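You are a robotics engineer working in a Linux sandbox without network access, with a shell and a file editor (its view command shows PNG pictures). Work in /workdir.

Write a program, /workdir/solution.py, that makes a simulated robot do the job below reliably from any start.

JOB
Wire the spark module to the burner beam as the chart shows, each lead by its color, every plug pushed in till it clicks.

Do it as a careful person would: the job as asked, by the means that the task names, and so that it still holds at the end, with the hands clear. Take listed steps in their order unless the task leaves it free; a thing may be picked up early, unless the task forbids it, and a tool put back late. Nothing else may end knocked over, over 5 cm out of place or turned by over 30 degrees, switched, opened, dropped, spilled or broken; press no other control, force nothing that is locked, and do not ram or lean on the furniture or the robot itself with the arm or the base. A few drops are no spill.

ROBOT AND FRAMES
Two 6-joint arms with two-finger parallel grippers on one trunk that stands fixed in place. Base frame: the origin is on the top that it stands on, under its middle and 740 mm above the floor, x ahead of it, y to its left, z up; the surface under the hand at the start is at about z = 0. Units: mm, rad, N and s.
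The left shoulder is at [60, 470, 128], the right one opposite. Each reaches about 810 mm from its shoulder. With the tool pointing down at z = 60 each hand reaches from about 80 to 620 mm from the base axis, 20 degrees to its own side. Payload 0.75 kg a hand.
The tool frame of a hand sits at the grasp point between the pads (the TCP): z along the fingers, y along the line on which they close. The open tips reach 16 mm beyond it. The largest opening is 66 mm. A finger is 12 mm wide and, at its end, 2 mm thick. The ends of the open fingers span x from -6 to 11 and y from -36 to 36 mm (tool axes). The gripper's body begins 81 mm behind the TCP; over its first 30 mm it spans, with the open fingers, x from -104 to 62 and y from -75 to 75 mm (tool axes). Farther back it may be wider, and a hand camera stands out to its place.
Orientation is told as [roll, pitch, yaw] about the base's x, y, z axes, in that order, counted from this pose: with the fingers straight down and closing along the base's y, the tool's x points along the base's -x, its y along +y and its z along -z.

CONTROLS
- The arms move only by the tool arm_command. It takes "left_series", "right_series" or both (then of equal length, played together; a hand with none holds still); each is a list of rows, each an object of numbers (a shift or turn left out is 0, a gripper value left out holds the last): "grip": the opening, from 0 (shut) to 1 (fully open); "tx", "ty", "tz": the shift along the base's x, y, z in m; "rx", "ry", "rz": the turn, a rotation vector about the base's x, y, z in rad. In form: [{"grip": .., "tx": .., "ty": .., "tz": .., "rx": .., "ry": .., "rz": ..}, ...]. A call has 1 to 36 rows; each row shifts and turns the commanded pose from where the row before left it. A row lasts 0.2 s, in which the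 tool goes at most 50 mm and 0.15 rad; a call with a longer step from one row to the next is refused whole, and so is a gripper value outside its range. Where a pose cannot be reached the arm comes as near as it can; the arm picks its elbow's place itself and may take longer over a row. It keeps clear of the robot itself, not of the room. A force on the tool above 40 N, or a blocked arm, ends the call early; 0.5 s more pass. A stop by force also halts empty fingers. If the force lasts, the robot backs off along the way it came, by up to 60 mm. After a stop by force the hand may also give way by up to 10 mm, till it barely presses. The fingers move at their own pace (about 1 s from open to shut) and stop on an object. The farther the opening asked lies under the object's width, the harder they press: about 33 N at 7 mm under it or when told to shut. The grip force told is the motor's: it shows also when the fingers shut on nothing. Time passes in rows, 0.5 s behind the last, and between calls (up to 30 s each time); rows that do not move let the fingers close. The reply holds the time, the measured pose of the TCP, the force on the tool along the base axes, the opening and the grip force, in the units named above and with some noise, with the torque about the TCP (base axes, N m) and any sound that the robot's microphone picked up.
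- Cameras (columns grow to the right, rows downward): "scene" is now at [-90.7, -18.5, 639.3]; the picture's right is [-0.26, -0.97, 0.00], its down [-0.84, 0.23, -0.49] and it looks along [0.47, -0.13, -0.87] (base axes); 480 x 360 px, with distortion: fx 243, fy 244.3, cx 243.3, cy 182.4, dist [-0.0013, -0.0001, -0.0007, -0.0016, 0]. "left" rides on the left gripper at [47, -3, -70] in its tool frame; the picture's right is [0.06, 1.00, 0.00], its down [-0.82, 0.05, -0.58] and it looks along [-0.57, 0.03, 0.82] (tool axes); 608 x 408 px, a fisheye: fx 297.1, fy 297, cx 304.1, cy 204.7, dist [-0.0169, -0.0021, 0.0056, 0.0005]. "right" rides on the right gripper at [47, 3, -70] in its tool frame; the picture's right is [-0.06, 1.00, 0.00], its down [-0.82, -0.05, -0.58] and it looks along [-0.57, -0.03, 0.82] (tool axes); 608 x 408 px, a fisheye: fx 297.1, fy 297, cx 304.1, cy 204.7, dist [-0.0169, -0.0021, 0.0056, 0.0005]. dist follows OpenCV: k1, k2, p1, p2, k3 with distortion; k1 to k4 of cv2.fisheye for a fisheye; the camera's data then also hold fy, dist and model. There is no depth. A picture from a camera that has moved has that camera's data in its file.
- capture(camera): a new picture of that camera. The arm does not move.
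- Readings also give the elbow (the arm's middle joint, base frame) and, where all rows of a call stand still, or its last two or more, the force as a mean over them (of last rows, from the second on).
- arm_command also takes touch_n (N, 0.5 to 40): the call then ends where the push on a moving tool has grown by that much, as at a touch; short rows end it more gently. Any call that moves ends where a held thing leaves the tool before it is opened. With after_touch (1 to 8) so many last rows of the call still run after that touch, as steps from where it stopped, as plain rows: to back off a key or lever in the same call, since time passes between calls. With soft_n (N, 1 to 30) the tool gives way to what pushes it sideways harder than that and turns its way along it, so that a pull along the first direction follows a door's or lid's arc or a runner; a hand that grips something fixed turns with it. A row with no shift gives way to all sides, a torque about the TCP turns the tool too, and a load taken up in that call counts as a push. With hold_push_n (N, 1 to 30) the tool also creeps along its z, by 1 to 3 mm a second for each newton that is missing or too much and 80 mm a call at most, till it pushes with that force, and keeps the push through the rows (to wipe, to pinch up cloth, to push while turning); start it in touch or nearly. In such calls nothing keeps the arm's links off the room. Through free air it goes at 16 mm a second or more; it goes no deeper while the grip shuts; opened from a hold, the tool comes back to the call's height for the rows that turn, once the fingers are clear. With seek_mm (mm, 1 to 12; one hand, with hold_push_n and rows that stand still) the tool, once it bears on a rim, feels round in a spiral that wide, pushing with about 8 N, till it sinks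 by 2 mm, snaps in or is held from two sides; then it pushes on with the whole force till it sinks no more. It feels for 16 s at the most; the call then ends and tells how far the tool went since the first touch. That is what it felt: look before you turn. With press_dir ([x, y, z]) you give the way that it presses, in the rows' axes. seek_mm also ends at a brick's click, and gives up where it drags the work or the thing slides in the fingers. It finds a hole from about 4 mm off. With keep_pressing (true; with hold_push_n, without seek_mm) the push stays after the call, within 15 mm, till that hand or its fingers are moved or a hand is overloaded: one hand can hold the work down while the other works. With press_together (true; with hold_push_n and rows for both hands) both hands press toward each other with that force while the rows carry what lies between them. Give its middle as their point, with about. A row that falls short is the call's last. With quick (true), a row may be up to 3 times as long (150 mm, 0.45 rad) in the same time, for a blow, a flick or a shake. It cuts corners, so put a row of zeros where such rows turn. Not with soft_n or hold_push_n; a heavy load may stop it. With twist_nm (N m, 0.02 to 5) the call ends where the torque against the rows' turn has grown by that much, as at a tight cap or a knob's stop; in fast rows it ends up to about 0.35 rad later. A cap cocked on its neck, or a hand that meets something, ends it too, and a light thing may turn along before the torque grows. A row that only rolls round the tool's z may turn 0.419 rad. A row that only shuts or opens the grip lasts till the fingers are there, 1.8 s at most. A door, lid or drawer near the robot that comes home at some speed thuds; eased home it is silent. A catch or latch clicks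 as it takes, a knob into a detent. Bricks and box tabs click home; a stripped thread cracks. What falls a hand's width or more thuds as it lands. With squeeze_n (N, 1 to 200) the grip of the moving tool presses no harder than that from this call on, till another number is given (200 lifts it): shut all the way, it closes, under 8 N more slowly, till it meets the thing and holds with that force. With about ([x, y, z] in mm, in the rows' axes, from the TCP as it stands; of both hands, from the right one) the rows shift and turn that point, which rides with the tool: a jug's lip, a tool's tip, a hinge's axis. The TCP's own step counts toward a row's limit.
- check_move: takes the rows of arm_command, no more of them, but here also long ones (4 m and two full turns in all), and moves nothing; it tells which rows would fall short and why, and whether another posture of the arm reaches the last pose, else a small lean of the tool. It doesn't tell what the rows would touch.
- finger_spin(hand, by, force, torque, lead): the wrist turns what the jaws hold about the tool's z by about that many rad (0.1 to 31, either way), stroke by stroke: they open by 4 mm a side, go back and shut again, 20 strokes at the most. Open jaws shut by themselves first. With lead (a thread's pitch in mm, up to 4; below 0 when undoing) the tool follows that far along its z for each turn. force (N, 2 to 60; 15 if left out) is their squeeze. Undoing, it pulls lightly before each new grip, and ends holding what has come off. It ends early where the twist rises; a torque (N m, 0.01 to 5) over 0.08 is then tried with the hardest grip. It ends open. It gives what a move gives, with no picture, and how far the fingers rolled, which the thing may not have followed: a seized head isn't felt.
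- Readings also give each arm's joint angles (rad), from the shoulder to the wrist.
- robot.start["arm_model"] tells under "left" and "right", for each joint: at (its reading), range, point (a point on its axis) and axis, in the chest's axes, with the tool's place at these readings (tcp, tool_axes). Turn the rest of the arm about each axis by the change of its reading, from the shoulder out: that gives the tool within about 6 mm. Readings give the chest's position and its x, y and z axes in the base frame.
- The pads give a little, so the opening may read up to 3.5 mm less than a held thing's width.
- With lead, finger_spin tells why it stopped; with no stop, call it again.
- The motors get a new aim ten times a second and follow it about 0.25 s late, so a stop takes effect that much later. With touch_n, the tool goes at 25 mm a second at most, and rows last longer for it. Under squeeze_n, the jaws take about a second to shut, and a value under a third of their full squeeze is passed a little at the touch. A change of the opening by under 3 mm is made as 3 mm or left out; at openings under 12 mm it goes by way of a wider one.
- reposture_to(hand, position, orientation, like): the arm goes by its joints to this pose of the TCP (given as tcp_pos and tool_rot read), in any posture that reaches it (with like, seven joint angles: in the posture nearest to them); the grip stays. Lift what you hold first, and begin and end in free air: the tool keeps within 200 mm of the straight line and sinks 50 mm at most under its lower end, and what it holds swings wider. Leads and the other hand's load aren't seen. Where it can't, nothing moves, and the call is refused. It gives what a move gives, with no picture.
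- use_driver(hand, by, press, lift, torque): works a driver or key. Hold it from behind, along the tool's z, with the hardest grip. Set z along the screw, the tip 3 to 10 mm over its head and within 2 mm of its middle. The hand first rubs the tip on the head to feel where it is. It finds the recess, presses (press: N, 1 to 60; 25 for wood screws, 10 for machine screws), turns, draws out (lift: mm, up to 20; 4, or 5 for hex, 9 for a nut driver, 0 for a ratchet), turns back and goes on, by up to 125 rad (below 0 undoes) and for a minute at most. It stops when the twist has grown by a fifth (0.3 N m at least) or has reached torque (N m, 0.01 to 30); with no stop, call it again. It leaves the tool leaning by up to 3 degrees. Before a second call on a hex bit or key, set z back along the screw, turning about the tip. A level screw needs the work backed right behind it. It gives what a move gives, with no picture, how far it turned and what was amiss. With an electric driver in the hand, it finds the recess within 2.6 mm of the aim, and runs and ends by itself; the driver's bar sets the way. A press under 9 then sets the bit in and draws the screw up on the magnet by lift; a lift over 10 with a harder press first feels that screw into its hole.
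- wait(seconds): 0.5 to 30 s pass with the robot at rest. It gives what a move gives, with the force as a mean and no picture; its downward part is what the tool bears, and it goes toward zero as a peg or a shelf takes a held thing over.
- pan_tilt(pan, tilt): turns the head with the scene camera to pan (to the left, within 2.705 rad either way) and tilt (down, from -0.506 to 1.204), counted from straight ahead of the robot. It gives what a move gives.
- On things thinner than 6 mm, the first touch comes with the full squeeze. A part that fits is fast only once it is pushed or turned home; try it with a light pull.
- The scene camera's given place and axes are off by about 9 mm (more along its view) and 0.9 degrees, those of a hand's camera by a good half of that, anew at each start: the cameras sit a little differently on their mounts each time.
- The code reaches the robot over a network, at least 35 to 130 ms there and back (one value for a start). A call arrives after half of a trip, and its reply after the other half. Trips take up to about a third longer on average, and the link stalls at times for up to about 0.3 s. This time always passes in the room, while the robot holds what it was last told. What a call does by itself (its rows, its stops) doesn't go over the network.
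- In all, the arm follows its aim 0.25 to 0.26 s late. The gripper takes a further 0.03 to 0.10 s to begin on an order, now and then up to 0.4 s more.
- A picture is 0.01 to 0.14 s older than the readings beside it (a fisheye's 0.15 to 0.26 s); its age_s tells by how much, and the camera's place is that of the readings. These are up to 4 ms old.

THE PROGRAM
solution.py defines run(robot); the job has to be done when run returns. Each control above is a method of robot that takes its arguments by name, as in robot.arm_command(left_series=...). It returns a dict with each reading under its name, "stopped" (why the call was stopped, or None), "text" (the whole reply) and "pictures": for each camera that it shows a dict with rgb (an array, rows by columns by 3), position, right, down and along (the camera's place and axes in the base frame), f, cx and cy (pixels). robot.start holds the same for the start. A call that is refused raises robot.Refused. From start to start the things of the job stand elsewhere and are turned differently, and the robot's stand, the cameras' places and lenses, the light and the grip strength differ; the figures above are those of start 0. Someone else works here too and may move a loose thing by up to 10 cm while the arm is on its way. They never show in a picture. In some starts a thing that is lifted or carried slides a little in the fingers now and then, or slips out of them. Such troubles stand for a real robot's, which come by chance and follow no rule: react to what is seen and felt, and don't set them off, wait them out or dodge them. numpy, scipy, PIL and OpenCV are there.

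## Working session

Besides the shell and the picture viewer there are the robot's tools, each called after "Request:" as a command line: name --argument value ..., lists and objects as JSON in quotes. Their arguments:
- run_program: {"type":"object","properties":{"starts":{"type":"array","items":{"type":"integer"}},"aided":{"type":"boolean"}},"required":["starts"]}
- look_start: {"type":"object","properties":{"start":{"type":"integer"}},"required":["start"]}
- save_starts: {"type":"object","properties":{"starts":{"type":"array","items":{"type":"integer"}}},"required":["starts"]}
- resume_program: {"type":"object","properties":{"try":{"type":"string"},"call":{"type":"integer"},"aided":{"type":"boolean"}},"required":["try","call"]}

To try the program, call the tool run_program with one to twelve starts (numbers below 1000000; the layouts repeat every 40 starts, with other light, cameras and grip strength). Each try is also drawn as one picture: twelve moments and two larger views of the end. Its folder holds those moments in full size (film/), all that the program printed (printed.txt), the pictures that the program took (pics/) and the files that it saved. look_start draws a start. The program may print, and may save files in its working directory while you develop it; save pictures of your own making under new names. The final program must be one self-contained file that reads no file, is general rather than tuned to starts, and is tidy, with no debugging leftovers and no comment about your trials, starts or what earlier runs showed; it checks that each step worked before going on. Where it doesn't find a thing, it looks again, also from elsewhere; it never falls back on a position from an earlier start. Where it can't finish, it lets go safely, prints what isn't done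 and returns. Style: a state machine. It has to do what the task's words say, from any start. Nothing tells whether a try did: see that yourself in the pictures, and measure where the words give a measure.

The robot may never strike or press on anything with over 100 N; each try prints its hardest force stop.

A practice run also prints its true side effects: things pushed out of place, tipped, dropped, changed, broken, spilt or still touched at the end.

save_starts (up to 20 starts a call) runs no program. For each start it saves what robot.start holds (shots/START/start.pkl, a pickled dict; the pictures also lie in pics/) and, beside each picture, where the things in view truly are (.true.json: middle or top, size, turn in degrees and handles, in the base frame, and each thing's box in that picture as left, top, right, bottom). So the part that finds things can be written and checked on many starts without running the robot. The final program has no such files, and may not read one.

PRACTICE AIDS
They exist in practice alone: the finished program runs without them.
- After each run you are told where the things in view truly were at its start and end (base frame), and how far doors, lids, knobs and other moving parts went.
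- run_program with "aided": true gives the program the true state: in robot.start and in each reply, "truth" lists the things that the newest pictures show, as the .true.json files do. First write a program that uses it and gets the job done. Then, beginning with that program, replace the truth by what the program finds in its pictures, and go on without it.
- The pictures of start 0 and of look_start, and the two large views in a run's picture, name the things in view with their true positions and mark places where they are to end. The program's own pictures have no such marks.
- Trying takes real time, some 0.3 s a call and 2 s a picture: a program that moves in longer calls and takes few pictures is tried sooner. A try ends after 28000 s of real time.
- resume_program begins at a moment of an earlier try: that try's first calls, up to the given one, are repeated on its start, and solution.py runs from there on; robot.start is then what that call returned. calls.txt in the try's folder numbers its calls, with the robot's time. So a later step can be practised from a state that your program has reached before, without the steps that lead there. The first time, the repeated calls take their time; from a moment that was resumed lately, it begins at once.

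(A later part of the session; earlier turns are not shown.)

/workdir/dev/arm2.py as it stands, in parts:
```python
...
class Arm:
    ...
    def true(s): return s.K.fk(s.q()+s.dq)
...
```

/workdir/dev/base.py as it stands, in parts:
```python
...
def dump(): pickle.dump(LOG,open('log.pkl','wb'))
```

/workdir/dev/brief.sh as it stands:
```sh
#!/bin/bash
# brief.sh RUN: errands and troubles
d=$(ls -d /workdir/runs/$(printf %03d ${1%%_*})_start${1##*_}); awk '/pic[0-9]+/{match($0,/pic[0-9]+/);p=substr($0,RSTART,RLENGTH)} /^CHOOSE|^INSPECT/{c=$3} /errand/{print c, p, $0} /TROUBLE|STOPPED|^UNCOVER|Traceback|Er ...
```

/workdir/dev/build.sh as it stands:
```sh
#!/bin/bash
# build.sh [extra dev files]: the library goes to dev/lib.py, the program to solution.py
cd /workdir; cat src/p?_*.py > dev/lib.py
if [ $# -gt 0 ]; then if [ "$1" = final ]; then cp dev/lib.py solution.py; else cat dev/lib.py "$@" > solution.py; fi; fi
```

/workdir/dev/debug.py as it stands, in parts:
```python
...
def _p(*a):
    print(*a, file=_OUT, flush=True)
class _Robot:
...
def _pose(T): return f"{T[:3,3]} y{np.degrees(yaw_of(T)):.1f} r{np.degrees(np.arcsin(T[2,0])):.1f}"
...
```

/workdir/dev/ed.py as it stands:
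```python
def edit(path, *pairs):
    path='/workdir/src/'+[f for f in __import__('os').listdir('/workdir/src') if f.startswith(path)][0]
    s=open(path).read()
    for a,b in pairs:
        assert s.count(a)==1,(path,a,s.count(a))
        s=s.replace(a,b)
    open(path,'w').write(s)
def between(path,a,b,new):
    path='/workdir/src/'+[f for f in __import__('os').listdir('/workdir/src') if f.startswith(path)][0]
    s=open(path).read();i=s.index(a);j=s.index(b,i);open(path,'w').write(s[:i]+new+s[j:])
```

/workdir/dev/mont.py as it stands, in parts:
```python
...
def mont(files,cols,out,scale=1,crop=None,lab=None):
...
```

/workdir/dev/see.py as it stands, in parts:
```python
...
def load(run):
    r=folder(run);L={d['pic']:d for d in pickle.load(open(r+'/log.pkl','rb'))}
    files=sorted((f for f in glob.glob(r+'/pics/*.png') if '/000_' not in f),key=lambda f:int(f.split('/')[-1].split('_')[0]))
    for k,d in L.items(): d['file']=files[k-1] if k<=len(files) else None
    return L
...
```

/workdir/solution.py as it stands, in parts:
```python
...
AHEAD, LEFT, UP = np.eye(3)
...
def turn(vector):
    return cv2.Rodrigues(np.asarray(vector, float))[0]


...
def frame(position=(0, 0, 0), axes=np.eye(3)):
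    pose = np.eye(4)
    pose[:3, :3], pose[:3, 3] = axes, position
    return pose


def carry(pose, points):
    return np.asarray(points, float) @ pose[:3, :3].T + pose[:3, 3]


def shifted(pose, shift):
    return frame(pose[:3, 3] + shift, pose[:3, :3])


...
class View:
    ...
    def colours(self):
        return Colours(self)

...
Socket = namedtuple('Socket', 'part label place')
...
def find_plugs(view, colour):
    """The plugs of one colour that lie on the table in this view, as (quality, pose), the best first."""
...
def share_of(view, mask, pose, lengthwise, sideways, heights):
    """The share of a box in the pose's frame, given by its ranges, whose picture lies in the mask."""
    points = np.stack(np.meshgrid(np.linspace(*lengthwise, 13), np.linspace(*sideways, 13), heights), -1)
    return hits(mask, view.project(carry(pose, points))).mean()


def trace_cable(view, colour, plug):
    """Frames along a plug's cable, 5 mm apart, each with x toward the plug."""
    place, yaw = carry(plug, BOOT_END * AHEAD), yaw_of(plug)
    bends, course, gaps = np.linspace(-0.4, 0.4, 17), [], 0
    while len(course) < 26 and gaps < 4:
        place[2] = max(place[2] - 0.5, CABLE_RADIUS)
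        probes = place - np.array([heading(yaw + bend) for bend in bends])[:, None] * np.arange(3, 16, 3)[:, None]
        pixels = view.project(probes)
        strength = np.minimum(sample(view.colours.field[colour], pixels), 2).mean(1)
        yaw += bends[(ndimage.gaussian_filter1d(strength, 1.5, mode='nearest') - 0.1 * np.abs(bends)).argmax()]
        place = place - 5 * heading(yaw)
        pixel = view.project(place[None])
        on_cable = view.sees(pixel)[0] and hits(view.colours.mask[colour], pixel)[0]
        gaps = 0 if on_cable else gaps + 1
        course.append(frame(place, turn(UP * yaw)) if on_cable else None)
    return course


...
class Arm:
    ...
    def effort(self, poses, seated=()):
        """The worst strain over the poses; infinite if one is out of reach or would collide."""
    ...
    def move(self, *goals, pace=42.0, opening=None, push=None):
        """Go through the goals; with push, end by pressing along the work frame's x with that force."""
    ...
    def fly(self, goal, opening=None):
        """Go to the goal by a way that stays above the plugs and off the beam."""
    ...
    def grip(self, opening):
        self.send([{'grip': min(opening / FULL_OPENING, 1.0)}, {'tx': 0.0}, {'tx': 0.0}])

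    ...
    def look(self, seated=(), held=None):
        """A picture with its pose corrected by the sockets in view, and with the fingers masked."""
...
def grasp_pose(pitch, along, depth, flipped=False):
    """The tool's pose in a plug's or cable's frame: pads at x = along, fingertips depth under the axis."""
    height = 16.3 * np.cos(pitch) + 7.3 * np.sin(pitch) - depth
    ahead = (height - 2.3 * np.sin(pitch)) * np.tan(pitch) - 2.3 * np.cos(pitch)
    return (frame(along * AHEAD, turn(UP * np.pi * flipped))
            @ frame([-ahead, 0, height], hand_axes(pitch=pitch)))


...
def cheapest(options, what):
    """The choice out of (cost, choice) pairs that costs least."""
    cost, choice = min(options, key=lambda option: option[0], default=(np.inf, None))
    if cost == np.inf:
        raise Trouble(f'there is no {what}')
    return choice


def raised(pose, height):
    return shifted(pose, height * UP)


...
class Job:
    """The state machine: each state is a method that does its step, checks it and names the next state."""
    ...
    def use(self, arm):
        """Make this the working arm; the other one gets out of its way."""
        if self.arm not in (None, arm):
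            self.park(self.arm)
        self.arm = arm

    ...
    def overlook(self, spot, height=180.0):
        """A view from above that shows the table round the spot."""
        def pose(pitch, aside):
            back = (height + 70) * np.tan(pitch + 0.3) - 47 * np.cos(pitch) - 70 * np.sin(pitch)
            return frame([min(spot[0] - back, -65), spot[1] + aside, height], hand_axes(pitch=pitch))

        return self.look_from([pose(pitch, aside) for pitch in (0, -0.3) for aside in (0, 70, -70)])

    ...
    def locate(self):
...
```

View /workdir/v/a.png

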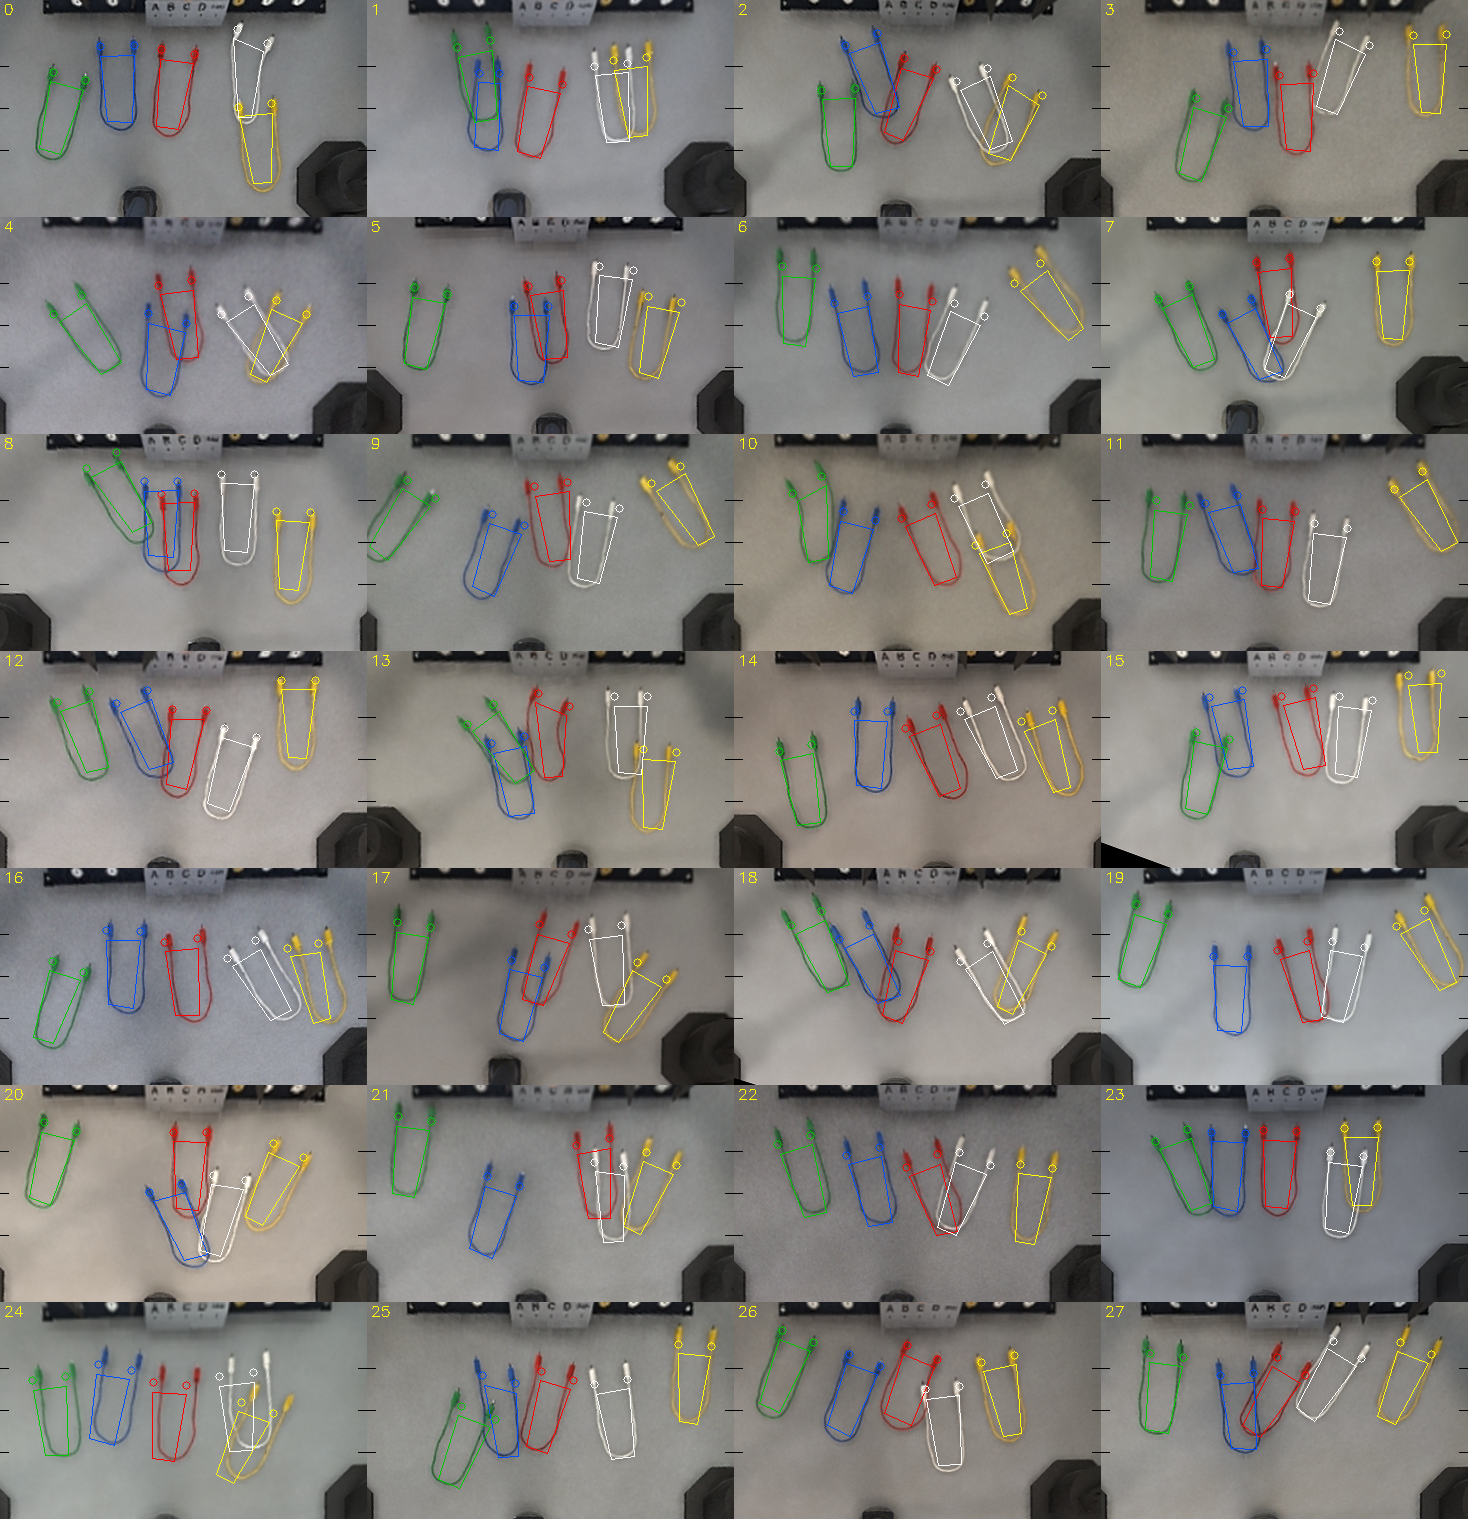

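```bash
cd /workdir/dev; grep -l snaps *.py; cat replay.py | head -50; cat weak.py; cat mont.py; grep -n "^CHOOSE" ../runs/016_start8/trace.txt | head -30; ./brief.sh 16_8; tail -5 ../runs/016_start8/printed.txt
```

```text
debug.py
"""replay.py RUN a-b: redo the logged fits with the present library"""
from see import *
L=load(sys.argv[1]);ks=[]
for p in sys.argv[2].split(','): ks+=list(range(int(p.split('-')[0]),int(p.split('-')[-1])+1))
def ps(T): return 'NONE' if T is None else f"{T[:3,3]} y{np.degrees(yaw_of(T)):.1f} r{np.degrees(np.arcsin(T[2,0])):.1f}"
ims=[]
for k in ks:
    if k not in L: continue
    d=L[k];v=view(d);F=[];show=len(sys.argv)>3
    tr=' '.join(f"T{t['centre']} y{t['yaw']+90:.0f} r{t['tilt']-90:.0f}" for t in (d['truth'] or []) if t['name']==f"{d['colour']} plug")
    for c,e,r,a in d['fits']:
        if e is None: continue
        n=refit_plug(v,c,e,*a);F.append((c,e,n,a))
        if show or (n is None) or (r is None) or distance(n,r)>0.7 or np.abs(n[:3,0]-r[:3,0]).max()>.04: print(k,d['state'],c,'old',ps(r),'new',ps(n),tr);show=True
    if d['state'] in('locate',) or any(e is None for c,e,r,a in d['fits']) and d['colour']:
        f=find_plugs(v,d['colour']);old=[(a,r) for c,e,r,a in d['fits'] if e is None];F+=[(d['colour'],None,T,q) for q,T in f]
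        if show or len(f)!=len(old) or any(abs(q-o[0])>.15 for (q,T),o in zip(f,old)): print(k,d['state'],'old',[f'{q:.2f} '+ps(T) for q,T in old],'new',[f'{q:.2f} '+ps(T) for q,T in f],tr);show=True
    if show: ims.append((k,draw(d,0.87,F,v)[:226]))
if ims: mont([i for k,i in ims[:18]],3,'../v/a.png',lab=[k for k,i in ims])
_push1 = Job.push
def _weak(job):
    global PUSH_FORCES
    first = job.attempts[job.errand.socket] == 0
    PUSH_FORCES = (3.0, 3.0, 3.0) if first else (11.0, 17.0, 23.0)
    return _push1(job)
Job.push = _weak
_choose1 = Job.choose
Job.choose = lambda job: State.FINISH if len(job.seated) >= 4 and not job.unchecked else _choose1(job)
import sys,cv2,numpy as np
def mont(files,cols,out,scale=1,crop=None,lab=None):
    ims=[]
    for i,f in enumerate(files):
        im=cv2.imread(f) if isinstance(f,str) else f.copy()
        if crop: im=im[crop[1]:crop[3],crop[0]:crop[2]]
        if scale!=1: im=cv2.resize(im,None,fx=scale,fy=scale,interpolation=cv2.INTER_CUBIC if scale>1 else cv2.INTER_AREA)
        im=im.copy()
        if lab: cv2.putText(im,str(lab[i]),(3,14),0,0.5,(0,255,255),1)
        ims.append(im)
    h=max(i.shape[0] for i in ims);w=max(i.shape[1] for i in ims)
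    rows=(len(ims)+cols-1)//cols
    M=np.zeros((rows*h,cols*w,3),np.uint8)
    for i,im in enumerate(ims):
        M[i//cols*h:i//cols*h+im.shape[0],i%cols*w:i%cols*w+im.shape[1]]=im
    cv2.imwrite(out,M)
49:CHOOSE None #39 sim 78 real 275
100:CHOOSE red #67 sim 126 real 405
153:CHOOSE red #95 sim 173 real 509
203:CHOOSE white #122 sim 225 real 597
252:CHOOSE white #148 sim 272 real 685
279:CHOOSE blue #164 sim 309 real 768
333:CHOOSE blue #193 sim 356 real 857
383:CHOOSE blue #220 sim 400 real 955
408:CHOOSE green #236 sim 441 real 1034
434:CHOOSE green #251 sim 470 real 1093
463:CHOOSE green #268 sim 502 real 1161
492:CHOOSE green #285 sim 535 real 1222
544:CHOOSE green #313 sim 578 real 1309
594:CHOOSE green #340 sim 624 real 1392
620:CHOOSE yellow #355 sim 654 real 1436
672:CHOOSE yellow #383 sim 696 real 1515
788:CHOOSE yellow #447 sim 784 real 1681
790:CHOOSE yellow #447 sim 784 real 1681
796:CHOOSE yellow #449 sim 789 real 1687
802:CHOOSE yellow #451 sim 792 real 1692
808:CHOOSE yellow #453 sim 796 real 1698
814:CHOOSE yellow #455 sim 799 real 1703
820:CHOOSE yellow #457 sim 802 real 1707
826:CHOOSE yellow #459 sim 806 real 1713
833:CHOOSE yellow #462 sim 815 real 1720
839:CHOOSE yellow #464 sim 818 real 1724
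845:CHOOSE yellow #466 sim 822 real 1729
851:CHOOSE yellow #468 sim 826 real 1733
#39 pic18 errand left 0.5 False [-108.9 51.1 5.4] y3.6 -> ('beam', '1') [ 19.2 245. 32. ] y0.0 roll 0.00
 pic24 HEARD snap
#67 pic26 errand left 0.4 False [-130.2 -11.4 5.5] y-58.5 r-0.0 -> ('module', 'B') [-12.8 34. 32. ] y0.0 roll 0.00
 pic33 HEARD snap
#95 pic35 errand right 0.5 False [-61. -92.9 6.8] y1.5 r-0.0 -> ('module', 'C') [-12.8 0. 32. ] y0.0 roll 0.25
 pic41 HEARD snap
#122 pic43 errand right 0.5 False [ -61.9 -172.5 8. ] y-20.6 -> ('beam', '4') [ 19.2 -255. 32. ] y0.0 roll 0.00
 pic49 HEARD snap
#148 pic52 errand left 0.5 False [-74. 13.6 5.7] y-30.0 r-0.0 -> None [-150. -27.8 6.5] y0.0 roll 0.00
#164 pic56 errand right 0.5 False [-149.5 -25.7 4.7] y-12.4 r-0.0 -> ('beam', '3') [ 19.2 -185. 32. ] y0.0 roll 0.00
 pic63 HEARD snap
#193 pic65 errand left 0.5 False [-70.3 68.5 3. ] y51.5 r-0.0 -> ('module', 'D') [-12.8 -34. 32. ] y0.0 roll 0.00
 pic71 HEARD snap
 pic71 STOPPED stopped in row 4 (left hand): the force on the tool passed its limit at 40 N (the readings are fr
#220 pic74 errand left 0.6 False [ -0.9 161.6 5. ] y33.2 -> None [-110. 12.4 6.5] y34.4 roll 0.00
 pic75 UNCOVER green #226 sim 420 real 1005
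#236 pic78 errand left 0.5 False [-56.5 188.1 3.6] y33.0 r-0.0 -> None [-130. 12.3 6.5] y34.4 roll 0.00
#251 pic84 errand left 0.5 False [-128. 16.1 4.8] y-22.4 r-0.0 -> None [-170. -7.7 6.5] y0.0 roll 0.00
#268 pic90 errand left 0.4 False [-168.3 -5. 5.2] y-39.3 -> None [-210. -27.8 6.5] y0.0 roll 0.00
#285 pic95 errand right 0.4 False [-203.8 -28.1 5.5] y-55.6 r-0.0 -> ('beam', 'GND') [ 19.2 -120. 32. ] y0.0 roll 0.00
 pic101 HEARD snap
#313 pic103 errand left 0.5 False [-61.2 202.4 4. ] y70.3 r-0.0 -> ('module', 'GND') [-12.8 -68. 32. ] y0.0 roll -0.25
 pic109 HEARD snap
#340 pic112 errand right 0.5 False [-150.4 -225.9 6.5] y-1.0 -> None [-230. -69. 6.5] y0.0 roll 0.00
#355 pic117 errand left 0.5 False [-229.7 -70.7 6.3] y42.8 r-0.0 -> ('beam', '2') [ 19.2 165. 32. ] y0.0 roll 0.00
 pic123 HEARD snap
#383 pic125 errand left 0.5 False [-181.8 -148.6 4.6] y-93.0 -> ('module', 'A') [-12.8 68. 32. ] y0.0 roll 0.00
All leads are plugged in as the chart shows.
calls 472 pics 154 sim 832.9 real 1737 red:2 PUSH:12 white:2 blue:3 LAY_DOWN:5 green:6 UNCOVER:1 yellow:3 A:2 RESEAT:2
```

```bash
cd /workdir/dev; python see.py 16_8 1-24 4 0.62; head -c 1500 ../runs/016_start8/calls.txt; python - <<'E'
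import json
print(json.dumps([t for t in json.load(open('/workdir/shots/8/pics/000_scene.true.json'))['things'] if 'blue' in t['name']]))
E
```

```text
1 2.1 s arm_command
2 4.6 s arm_command
3 6.4 s arm_command
4 7.5 s arm_command
5 7.6 s capture
6 9.2 s arm_command
7 9.2 s capture
8 11.8 s arm_command
9 11.9 s capture
10 20.8 s arm_command
11 20.9 s capture
12 23.7 s arm_command
13 23.7 s capture
14 26.4 s arm_command
15 26.5 s capture
16 31.6 s arm_command
17 31.7 s capture
18 35.4 s arm_command
19 35.5 s capture
20 39.3 s arm_command
21 41.1 s arm_command
22 42.3 s arm_command
23 42.3 s capture
24 43.9 s arm_command
25 44.0 s capture
26 46.7 s arm_command
27 46.8 s capture
28 56.3 s arm_command
29 56.4 s capture
30 59.9 s arm_command
31 60.0 s capture
32 63.4 s arm_command
33 63.5 s capture
34 68.0 s arm_command
35 68.0 s capture
36 72.5 s arm_command
37 72.6 s capture
38 78.5 s arm_command
39 78.6 s capture
40 84.8 s arm_command
41 87.3 s arm_command
42 87.3 s capture
43 92.1 s arm_command
44 92.2 s capture
45 95.8 s arm_command
46 95.9 s capture
47 98.0 s arm_command
48 98.0 s capture
49 100.3 s arm_command
50 103.7 s arm_command
51 103.8 s capture
52 106.4 s arm_command
53 106.4 s capture
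54 109.0 s arm_command
55 109.0 s capture
56 112.1 s arm_command
57 113.4 s arm_command
58 114.8 s arm_command
59 116.2 s arm_command
60 117.6 s arm_command
61 119.0 s arm_command
62 120.3 s arm_command
63 121.3 s arm_command
64 122.6 s arm_command
65 124.7 s arm_command
66 126.5 s arm_command
67 126.6 s capture
68 130.6 s arm_command
69 130.6 s capture
70 136.5 s arm_command
71 136.7 s capture
72 140.9 s arm_command
73 140.9 s captu[{"name": "blue lead", "centre": [294.0, 102.0, 4.0], "corners": [[387.0, 143.0, 6.0], [232.0, 132.0, 4.0], [227.0, 73.0, 2.0], [388.0, 61.0, 6.0]], "top_z": 6.0, "box": [193, 161, 217, 202]}, {"name": "blue plug", "centre": [410.0, 143.0, 7.0], "size": [13.0, 13.0, 50.0], "yaw": -90.0, "tilt": 90, "foot_top_z": [0.0, 14.0], "box": [193, 154, 197, 163]}, {"name": "blue plug", "centre": [411.0, 62.0, 7.0], "size": [13.0, 13.0, 50.0], "yaw": -88.0, "tilt": 90, "foot_top_z": [0.0, 13.0], "box": [213, 152, 217, 162]}]
```

View /workdir/v/a.png

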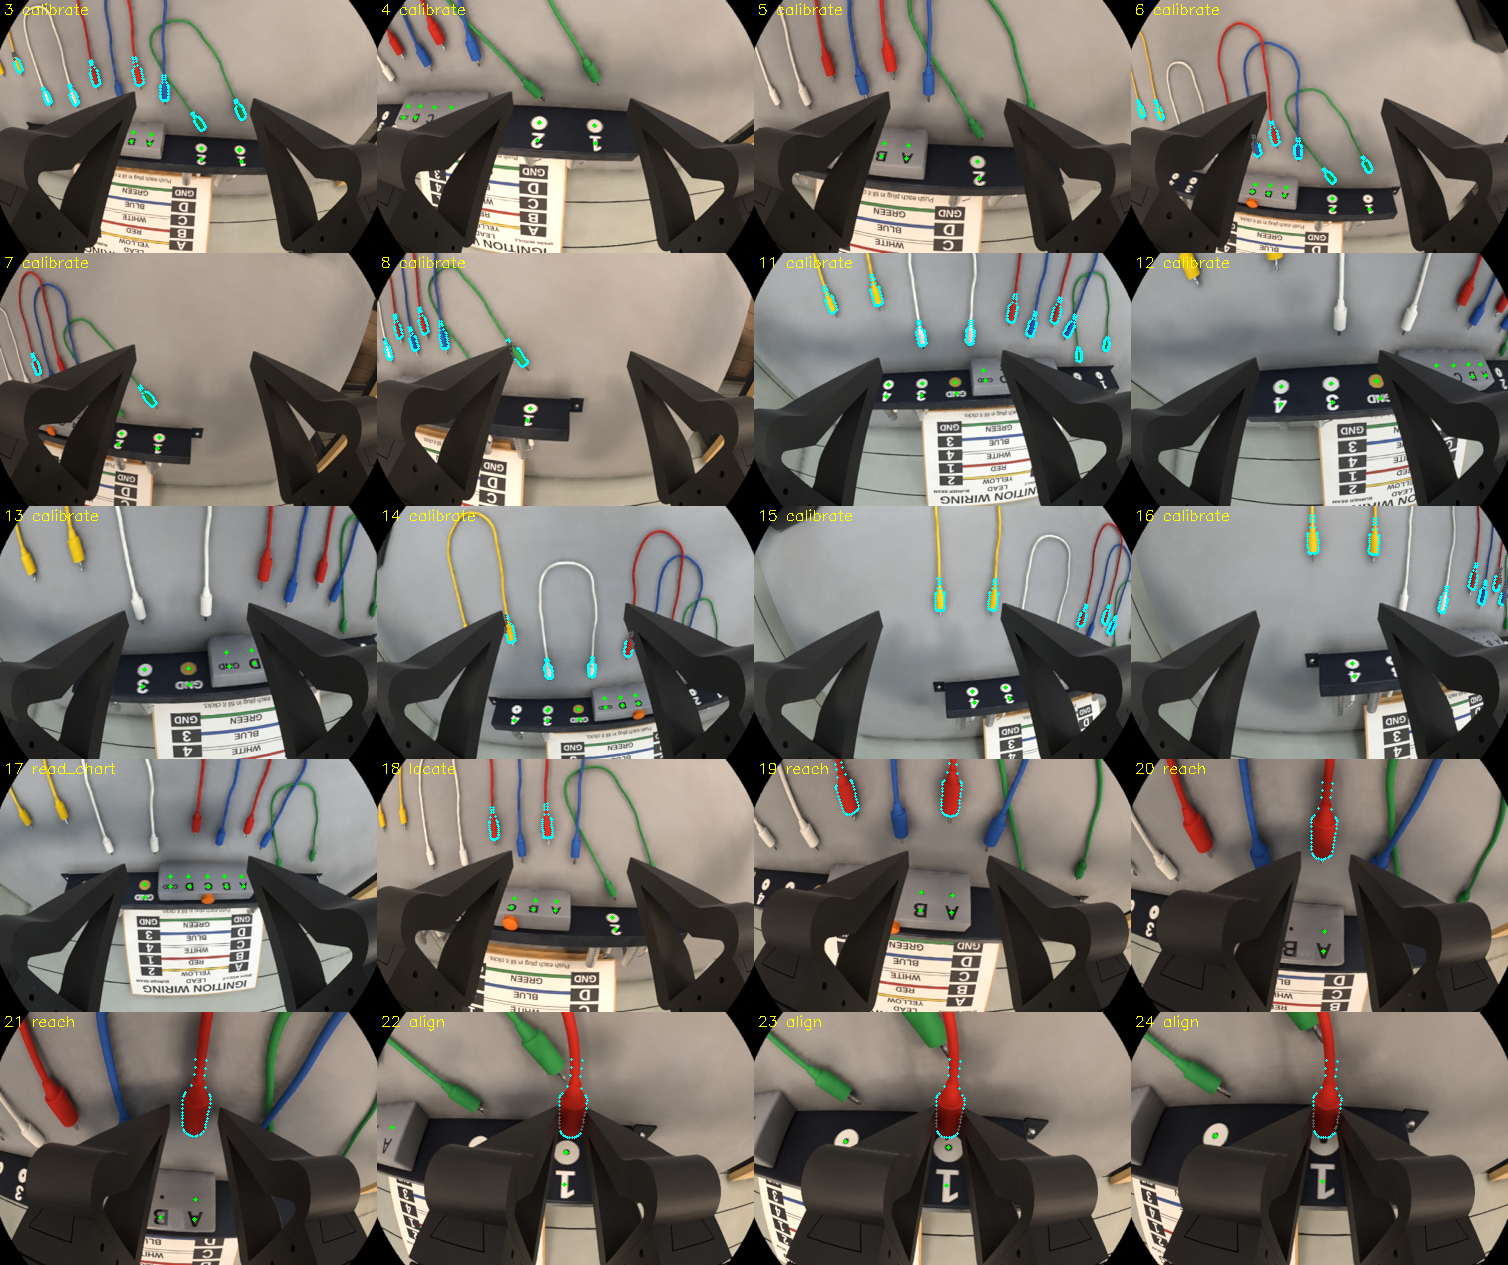

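```bash
cd /workdir/dev; cat > resume.py <<'E'


# ================================================================ resume from a snapshot
def _restore(robot, folder, n, name='choose'):
    st = _pk.load(open(folder + '/moves.pkl', 'rb'))[1]
    S = _pk.loads(_pk.load(open(folder + '/snaps.pkl', 'rb'))[n, name])
    r = _Robot(robot); r.start = dict(st, pictures={}); _G['n'] = n
    job = _G['job'] = Job(r)
    for a, d in zip(job.arms, S['arms']):
        vars(a.lag).update(d.pop('lagv')); vars(a.locator).update(d.pop('loc')); vars(a).update(d)
    job.arm = job.arms[S['arm'] == 'right']
    job.chart = {c: tuple(Socket(*s) for s in p) for c, p in S['chart'].items()}
    job.seated = {Socket(*s) for s in S['seated']}; job.clicked = set(job.seated)
    job.sightings, job.colour, job.plug = S['sightings'], S['colour'], S['plug']
    return job
def _finish():
    _pk.dump(_LOG, open('log.pkl', 'wb')); _pk.dump(_SNAP, open('snaps.pkl', 'wb'))
E
cat > x1.py <<'E'

def _scene(job, tag):
    rep = job.robot.capture(camera='scene')
    _p(tag, 'pic', _G['pic'], [(t['name'], t['centre'], t.get('yaw', -90) + 90, t.get('tilt')) for t in rep['truth'] if job.colour in t['name']])
def _shift_lead(job, colour, dest):
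    job.colour = colour; job.locate()
    plugs = job.sightings[colour]
    mid = np.mean([carry(p, -100 * AHEAD) for p in plugs], 0)
    view = job.overlook(mid, 210.0)
    found = find_plugs(view, colour) or [(0, p) for p in plugs]
    foreign = view.colours.foreign(colour)
    holds = []
    for q, plug in found[:2]:
        course = trace_cable(view, colour, plug)
        _p('course', len(course), sum(c is None for c in course))
        holds += [(arm.effort([spot @ grasp], job.seated) + abs(step - 37) / 8 + 0.2 * (arm is not job.arm)
                  + 20 * share_of(view, foreign, spot, (-14, 14), (-17, 17), [0]), (arm, spot @ grasp, step))
                 for step, spot in enumerate(course) if spot is not None and step > 20
                 for arm in job.arms for grasp in [grasp_pose(0.0, 0, 3.5, f) for f in (False, True)]]
    arm, pose, step = cheapest(holds, 'hold')
    _p('hold', arm.side, step, _pose(pose))
    job.use(arm)
    arm.fly(raised(pose, 40), opening=26.0)
    arm.look(job.seated)
    arm.move(pose, pace=12)
    arm.grip(0)
    arm.look(job.seated)
    front = np.mean([p[:3, 3] for p in plugs], 0); away = front - pose[:3, 3]; away[2] = 0
    _scene(job, 'gripped')
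    arm.move(shifted(pose, [0, 0, 70]), pace=12); _scene(job, 'up70')
    arm.move(shifted(pose, [0, 0, 140]), pace=12); _scene(job, 'up140')
    arm.move(shifted(pose, [0, 0, 240]), pace=12); _scene(job, 'up240'); arm.look(job.seated)
    axes = turn(UP * -np.arctan2(away[1], away[0])) @ pose[:3, :3]
    L = np.linalg.norm(away)
    arm.move(frame([dest[0], dest[1], 250], axes), pace=20); _scene(job, 'over'); arm.look(job.seated)
    arm.move(frame([dest[0], dest[1], L + 15], axes), frame([dest[0] - L / 2, dest[1], L / 2 + 15], axes), pace=12); _scene(job, 'half')
    arm.move(frame([dest[0] - L, dest[1], 18], axes), pace=12)
    arm.grip(26.0); arm.move(raised(arm.pose, 80)); 
    v = job.overlook(np.array([dest[0] - 80, dest[1], 0]), 210.0); find_plugs(v, colour); _scene(job, 'laid')
def run(robot):
    job = _restore(robot, '/workdir/runs/016_start8', 148)
    job.robot.pan_tilt(pan=0.0, tilt=1.1)
    for colour, dest in (('blue', (-140, -90)), ('yellow', (-140, 100)), ('green', (-140, -20))):
        try: _shift_lead(job, colour, dest)
        except Exception: _p(_tb.format_exc()); job.arm.grip(30.0); job.arm.move(raised(job.arm.pose, 50))
    _finish()
E
python - <<'E'
from ed import *
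edit('p3',("while len(course) < 26 and gaps < 4:","while len(course) < 55 and gaps < 5:"))
E
cd /workdir; dev/build.sh dev/debug.py dev/resume.py dev/x1.py; cp runs/016_start8/solution.py /workdir/dev/solution_016.py
```

```text
(no output)
```

Request:
resume_program --try "016_start8" --call 148 --aided true

```text
start 8: the program ran to its end; ended at 365 s after 61 calls; force stops 0; side effects: none; picture: runs/017_start8/film.png
truly, at the start (base frame, mm): red lead middle [264.0, 58.0, 4.0]; red plug middle [380.0, 101.0, 6.0], turned -85.0 degrees; red plug middle [382.0, 21.0, 6.0], turned -90.0 degrees; yellow lead middle [220.0, -210.0, 3.0]; yellow plug middle [339.0, -176.0, 7.0], turned -93.0 degrees; yellow plug middle [335.0, -256.0, 7.0], turned -93.0 degrees; blue lead middle [294.0, 102.0, 4.0]; blue plug middle [410.0, 143.0, 7.0], turned -90.0 degrees; blue plug middle [411.0, 62.0, 7.0], turned -88.0 degrees; white lead middle [311.0, -81.0, 3.0]; white plug middle [428.0, -43.0, 7.0], turned -91.0 degrees; white plug middle [427.0, -123.0, 7.0], turned -91.0 degrees; green lead middle [360.0, 183.0, 3.0]; green plug middle [441.0, 280.0, 7.0], turned -59.0 degrees; green plug middle [479.0, 208.0, 7.0], turned -58.0 degrees
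truly, at the end (base frame, mm): red lead middle [388.0, 197.0, 16.0]; red plug middle [509.0, 295.0, 32.0], turned -90.0 degrees; red plug middle [477.0, 84.0, 32.0], turned -90.0 degrees; yellow lead middle [187.0, -331.0, 5.0]; yellow plug middle [164.0, -192.0, 7.0], turned -160.0 degrees; yellow plug middle [122.0, -259.0, 7.0], turned -175.0 degrees; blue lead middle [364.0, 85.0, 18.0]; blue plug middle [320.0, 187.0, 8.0], turned -136.0 degrees; blue plug middle [264.0, 165.0, 7.0], turned -139.0 degrees; white lead middle [396.0, -83.0, 15.0]; white plug middle [477.0, 50.0, 32.0], turned -90.0 degrees; white plug middle [509.0, -205.0, 32.0], turned -90.0 degrees; green lead middle [267.0, 271.0, 5.0]; green plug middle [270.0, 180.0, 7.0], turned 33.0 degrees; green plug middle [323.0, 144.0, 7.0], turned 20.0 degrees
```

```bash
cd /workdir; cat runs/017_start8/trace.txt | cut -c1-250; ls runs/017_start8/pics | tr '\n' ' '; cd dev; python - <<'E'
from mont import mont
import glob
fs=sorted(glob.glob('/workdir/runs/017_start8/pics/*scene.png'))
mont(fs,4,'../v/a.png',scale=0.85,lab=[f.split('/')[-1] for f in fs])
E
```

```text
LOCATE blue #149 sim 273 real 193
   #150 r mv [-175.6 -441.6  229. ] err [-2.3 -3.3 -1.8] rot [ 0.3 -0.2  0.1] F [ 0.7  0.7 -5.8] w 65.5  st 0.00
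   #151 l mv [-108.4   52.8  180. ] err [-1.4  1.1 -2.8] rot [0.  0.2 0. ] F [-10.3  14.5  -6.4] w 66.0  st 0.00
   #152 pic1 l marks 7 jump [-0.2  0.3 -0.2] cpu 1.4
     found blue ['1.20 [-73.9  13.5   5.5] y-30.1 r-9.8', '1.12 [-67.1  79.9   5. ] y-66.1 r-8.2'] T[421.0, 128.0, 7.0] y-70 r0 T[414.0, 63.0, 7.0] y-31 r0
   #153 l mv [-172.8  116.7  210. ] err [0.8 0.6 1.1] rot [ 0.1 -0.1  0.2] F [  8.9 -11.1   5. ] w 66.0  st 0.00
   #154 pic2 l marks 7 jump [-0.2 -0.4  0.1] cpu 2.0
     found blue ['1.15 [-66.4  79.1   4. ] y-64.0 r-12.6'] T[421.0, 128.0, 7.0] y-70 r0 T[414.0, 63.0, 7.0] y-31 r0
course 55 2
hold left 37 [-212.1  162.5   14.8] y-123.7 r0.0
   #155 l mv [-212.1  162.5   54.8] err [-0.8 -1.3 -1.7] rot [ 0.1  0.  -0.1] F [ 2.3 -1.8  5.7] w 26.0  st 0.00
   #156 pic3 l marks 0 jump [0. 0. 0.] cpu 0.1
   #157 l mv [-212.1  162.5   14.8] err [-0.3  2.   0.7] rot [-0.2  0.2  0.1] F [ 1.  -2.   8.4] w 26.0  st 0.00
   #158 grip 0 -> 2.5 sq 25.1
   #159 pic4 l marks 0 jump [0. 0. 0.] cpu 0.1
gripped pic 5 [('blue lead', [335.0, 172.0, 4.0], 0, None), ('blue plug', [421.0, 128.0, 7.0], -69.0, 90), ('blue plug', [414.0, 63.0, 7.0], -33.0, 90)]
   #161 l mv [-212.1  162.5   84.8] err [ 0.5 -0.8  1.3] rot [-0.  -0.3 -0.4] F [ 0.7  1.6 -9.5] w 2.5  st 0.00
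up70 pic 6 [('blue lead', [329.0, 171.0, 36.0], 0, None), ('blue plug', [419.0, 127.0, 7.0], -50.0, 86), ('blue plug', [404.0, 71.0, 7.0], -38.0, 90)]
   #163 l mv [-212.1  162.5  154.8] err [-1.   0.5  0.5] rot [ 0.1 -0.   0.1] F [-0.1 -0.3 -7.3] w 2.5  st 0.00
up140 pic 7 [('blue lead', [310.0, 185.0, 81.0], 0, None), ('blue plug', [389.0, 158.0, 12.0], -41.0, 65), ('blue plug', [370.0, 100.0, 10.0], -38.0, 69)]
   #165 l mv [-212.1  162.5  254.8] err [-0.  -1.  -2.4] rot [0.3 0.1 0. ] F [-6.8  8.4 -8.1] w 2.2  st 0.00
up240 pic 8 [('blue lead', [272.0, 218.0, 163.0], 0, None), ('blue plug', [280.0, 256.0, 54.0], -33.0, 9), ('blue plug', [247.0, 204.0, 39.0], -34.0, 9)]
   #167 pic9 l marks 9 jump [-0.1 -0.6  0.1] cpu 1.4
Traceback (most recent call last):
  File "solution.py", line 1819, in run
    try: _shift_lead(job, colour, dest)
         ~~~~~~~~~~~^^^^^^^^^^^^^^^^^^^
  File "solution.py", line 1810, in _shift_lead
    arm.move(frame([dest[0], dest[1], 250], axes), pace=20); _scene(job, 'over'); arm.look(job.seated)
    ~~~~~~~~^^^^^^^^^^^^^^^^^^^^^^^^^^^^^^^^^^^^^^^^^^^^^^^
  File "solution.py", line 1708, in _move
    d = dict(side=arm.side, start=arm.angles, way0=arm.lag.way.copy(), aim0=arm.aim, path=arm.route(goals, k.get('pace', 42.0)), k=k, state=_G.get('state'), work=arm.locator.parts()[1], w=arm.opening)
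                                                                                          ~~~~~~~~~^^^^^^^^^^^^^^^^^^^^^^^^^^^^
  File "solution.py", line 983, in route
    raise Trouble(f'the {self.side} arm cannot reach there')
<run_path>.Trouble: the left arm cannot reach there

   #168 grip 30.0 -> 30.2 sq 0.0
   #169 l mv [-212.1  160.9  303.2] err [-0.7  0.8 -0.7] rot [ 0.  -0.2 -0.1] F [-5.5  8.  -8.6] w 30.2  st 0.00
LOCATE yellow #169 sim 305 real 239
   #170 l mv [-171.6  349.4  229.3] err [-1.  -1.2  3.2] rot [ 0.1 -0.6 -0.3] F [ 8.8 -3.2  5.1] w 30.2  st 0.00
   #171 r mv [-181.5 -265.4  180. ] err [-2.1 -0.9 -4.3] rot [-0.2  0.3 -0. ] F [-6.3 -7.4 -3. ] w 65.5  st 0.00
   #172 pic10 r marks 4 jump [ 0.  -0.3 -0.2] cpu 1.1
     found yellow ['1.20 [-150.1 -225.5    6.2] y-1.7 r-5.9', '1.20 [-153.8 -305.5    6.2] y-3.8 r-6.3'] T[339.0, -176.0, 7.0] y-3 r0 T[335.0, -256.0, 7.0] y-3 r0
   #173 r mv [-290.9 -260.7  210. ] err [ 2.  -1.   4.4] rot [ 0.6 -0.5 -0. ] F [6.9 8.3 2.3] w 65.5  st 0.00
   #174 pic11 r marks 0 jump [0. 0. 0.] cpu 0.1
     found yellow ['1.20 [-147.9 -225.2    5. ] y-1.7 r-6.0', '1.20 [-152.9 -305.9    6.1] y-3.2 r-3.1'] T[339.0, -176.0, 7.0] y-3 r0 T[335.0, -256.0, 7.0] y-3 r0
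course 55 0
course 55 0
hold right 37 [-344.9 -251.1   14.8] y-104.4 r0.0
   #175 r mv [-344.9 -251.1   54.8] err [-1.4  1.3 -1.3] rot [-0.8  0.1  0.2] F [0.9 0.6 4.9] w 26.5  st 0.00
   #176 pic12 r marks 0 jump [0. 0. 0.] cpu 0.1
   #177 r mv [-344.9 -251.1   14.8] err [ 0.8 -0.4  2.5] rot [ 0.1  0.2 -0.2] F [-1.2  1.2 20.6] w 26.0  st 0.00
   #178 grip 0 -> 2.8 sq 25.1
   #179 pic13 r marks 0 jump [0. 0. 0.] cpu 0.1
gripped pic 14 [('yellow lead', [223.0, -210.0, 3.0], 0, None), ('yellow plug', [342.0, -175.0, 7.0], -9.0, 90), ('yellow plug', [336.0, -256.0, 7.0], 1.0, 90)]
   #181 r mv [-344.9 -251.1   84.8] err [-0.1 -0.7  0.5] rot [ 0.3 -0.3 -0.3] F [ 0.9  0.7 -7.9] w 2.5  st 0.00
up70 pic 15 [('yellow lead', [212.0, -212.0, 35.0], 0, None), ('yellow plug', [330.0, -177.0, 8.0], -3.0, 83), ('yellow plug', [315.0, -256.0, 7.0], -1.0, 90)]
   #183 r mv [-344.9 -251.1  154.8] err [ 0.2  0.3 -0.8] rot [ 0.  -0.2  0.5] F [ 0.7  0.2 -7.5] w 2.5  st 0.00
up140 pic 16 [('yellow lead', [189.0, -208.0, 77.0], 0, None), ('yellow plug', [284.0, -174.0, 10.0], -6.0, 69), ('yellow plug', [276.0, -253.0, 10.0], -7.0, 69)]
   #185 r mv [-344.9 -251.1  254.8] err [-1.7  1.  -2.4] rot [-0.3  0.4  0.2] F [-3.4 -7.7 -6.5] w 2.5  st 0.00
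up240 pic 17 [('yellow lead', [138.0, -202.0, 159.0], 0, None), ('yellow plug', [168.0, -168.0, 44.0], -16.0, 6), ('yellow plug', [102.0, -234.0, 42.0], -16.0, 12)]
   #187 pic18 r marks 0 jump [0. 0. 0.] cpu 0.1
Traceback (most recent call last):
  File "solution.py", line 1819, in run
    try: _shift_lead(job, colour, dest)
         ~~~~~~~~~~~^^^^^^^^^^^^^^^^^^^
  File "solution.py", line 1810, in _shift_lead
    arm.move(frame([dest[0], dest[1], 250], axes), pace=20); _scene(job, 'over'); arm.look(job.seated)
    ~~~~~~~~^^^^^^^^^^^^^^^^^^^^^^^^^^^^^^^^^^^^^^^^^^^^^^^
  File "solution.py", line 1708, in _move
    d = dict(side=arm.side, start=arm.angles, way0=arm.lag.way.copy(), aim0=arm.aim, path=arm.route(goals, k.get('pace', 42.0)), k=k, state=_G.get('state'), work=arm.locator.parts()[1], w=arm.opening)
                                                                                          ~~~~~~~~~^^^^^^^^^^^^^^^^^^^^^^^^^^^^
  File "solution.py", line 983, in route
    raise Trouble(f'the {self.side} arm cannot reach there')
<run_path>.Trouble: the right arm cannot reach there

   #188 grip 30.0 -> 29.5 sq 0.1
   #189 r mv [-346.4 -249.7  302.7] err [-0.1 -0.6 -0.6] rot [-0.1  0.1  0.1] F [-1.1 -7.5 -7.9] w 29.5  st 0.00
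LOCATE green #189 sim 334 real 277
   #190 r mv [-175.6 -441.6  229. ] err [1.2 1.6 1.2] rot [-0.2  0.1  0.1] F [-8.4 -0.3 -4.3] w 29.5  st 0.00
   #191 l mv [-65.  193.6 180. ] err [ 1.8 -0.4 -2.5] rot [-0.1  0.4  0.2] F [-10.5   8.4  -4.8] w 66.0  st 0.00
   #192 pic19 l marks 5 jump [-0.7 -0.1  0.4] cpu 1.5
     found green ['1.20 [ -1.  162.3   4.9] y23.7 r-7.6', '1.13 [-38.6 233.3   6. ] y28.6 r-7.7'] T[450.0, 284.0, 7.0] y29 r0 T[487.0, 213.0, 7.0] y26 r0
   #193 l mv [-148.3  154.1  210. ] err [ 1.1  1.3 -1.5] rot [ 0.1 -0.1 -0.1] F [10.1 -8.9  2.7] w 66.0  st 0.00
   #194 pic20 l marks 6 jump [ 0.  -0.2 -0.1] cpu 1.3
     found green ['1.20 [ -0.4 162.7   5.4] y24.0 r-7.5', '1.06 [-38.3 233.3   5.8] y27.0 r-8.7'] T[450.0, 284.0, 7.0] y29 r0 T[487.0, 213.0, 7.0] y26 r0
course 55 6
course 55 8
hold left 34 [-180.1   95.8   14.8] y149.5 r0.0
   #195 l mv [-180.1   95.8   54.8] err [ 1.6  1.7 -1.3] rot [ 0.1 -0.1 -0. ] F [ 1.9 -1.7  4. ] w 26.0  st 0.00
   #196 pic21 l marks 3 jump [ 0.3 -0.2  0.1] cpu 0.8
   #197 l mv [-180.1   95.8   14.8] err [-0.2 -0.1  1. ] rot [ 0.  -0.1 -0. ] F [ 1.6 -1.9  9.8] w 26.0  st 0.00
   #198 grip 0 -> 2.8 sq 25.0
   #199 pic22 l marks 0 jump [0. 0. 0.] cpu 0.1
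gripped pic 23 [('green lead', [366.0, 198.0, 3.0], 0, None), ('green plug', [450.0, 284.0, 7.0], 29.0, 90)]
   #201 l mv [-180.1   95.8   84.8] err [-1.1  0.8 -0.4] rot [ 0.   0.2 -0.2] F [-0.2  1.3 -7.2] w 2.5  st 0.00
up70 pic 24 [('green lead', [352.0, 185.0, 28.0], 0, None), ('green plug', [430.0, 274.0, 7.0], 33.0, 90)]
   #203 l mv [-180.1   95.8  154.8] err [-0.5 -0.4 -1. ] rot [ 0.2 -0.3 -0.2] F [ 0.9  1.7 -8.2] w 2.5  st 0.00
up140 pic 25 [('green lead', [335.0, 170.0, 73.0], 0, None), ('green plug', [402.0, 251.0, 10.0], 47.0, 73)]
   #205 l mv [-180.1   95.8  254.8] err [1.9 0.4 0.6] rot [-0.1  0.2  0.3] F [-8.3 11.1 -8.2] w 2.5  st 0.00
up240 pic 26 [('green lead', [303.0, 145.0, 162.0], 0, None), ('green plug', [279.0, 154.0, 31.0], 60.0, 5), ('green plug', [331.0, 114.0, 61.0], 56.0, 10)]
   #207 pic27 l marks 3 jump [-0.3  0.1  0.3] cpu 1.0
Traceback (most recent call last):
  File "solution.py", line 1819, in run
    try: _shift_lead(job, colour, dest)
         ~~~~~~~~~~~^^^^^^^^^^^^^^^^^^^
  File "solution.py", line 1810, in _shift_lead
    arm.move(frame([dest[0], dest[1], 250], axes), pace=20); _scene(job, 'over'); arm.look(job.seated)
    ~~~~~~~~^^^^^^^^^^^^^^^^^^^^^^^^^^^^^^^^^^^^^^^^^^^^^^^
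  File "solution.py", line 1708, in _move
    d = dict(side=arm.side, start=arm.angles, way0=arm.lag.way.copy(), aim0=arm.aim, path=arm.route(goals, k.get('pace', 42.0)), k=k, state=_G.get('state'), work=arm.locator.parts()[1], w=arm.opening)
                                                                                          ~~~~~~~~~^^^^^^^^^^^^^^^^^^^^^^^^^^^^
  File "solution.py", line 983, in route
    raise Trouble(f'the {self.side} arm cannot reach there')
<run_path>.Trouble: the left arm cannot reach there

   #208 grip 30.0 -> 29.5 sq 0.1
   #209 l mv [-178.3   95.9  306.1] err [-0.2 -0.3  0.6] rot [ 0.2 -0.  -0.1] F [ -7.8  12.6 -10.8] w 29.5  st 0.23
179_right.json 179_right.png 183_left.json 183_left.png 186_left.json 186_left.png 188_left.json 188_left.png 191_left.json 191_left.png 192_scene.json 192_scene.png 194_scene.json 194_scene.png 196_scene.json 196_scene.png 198_scene.json 198_scene.png 199_left.json 199_left.png 204_right.json 204_right.png 206_right.json 206_right.png 209_right.json 209_right.png 212_right.json 212_right.png 213_scene.json 213_scene.png 215_scene.json 215_scene.png 217_scene.json 217_scene.png 219_scene.json 219_scene.png 220_right.json 220_right.png 225_left.json 225_left.png 227_left.json 227_left.png 230_left.json 230_left.png 233_left.json 233_left.png 234_scene.json 234_scene.png 236_scene.json 236_scene.png 238_scene.json 238_scene.png 240_scene.json 240_scene.png 241_left.json 241_left.png 
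```

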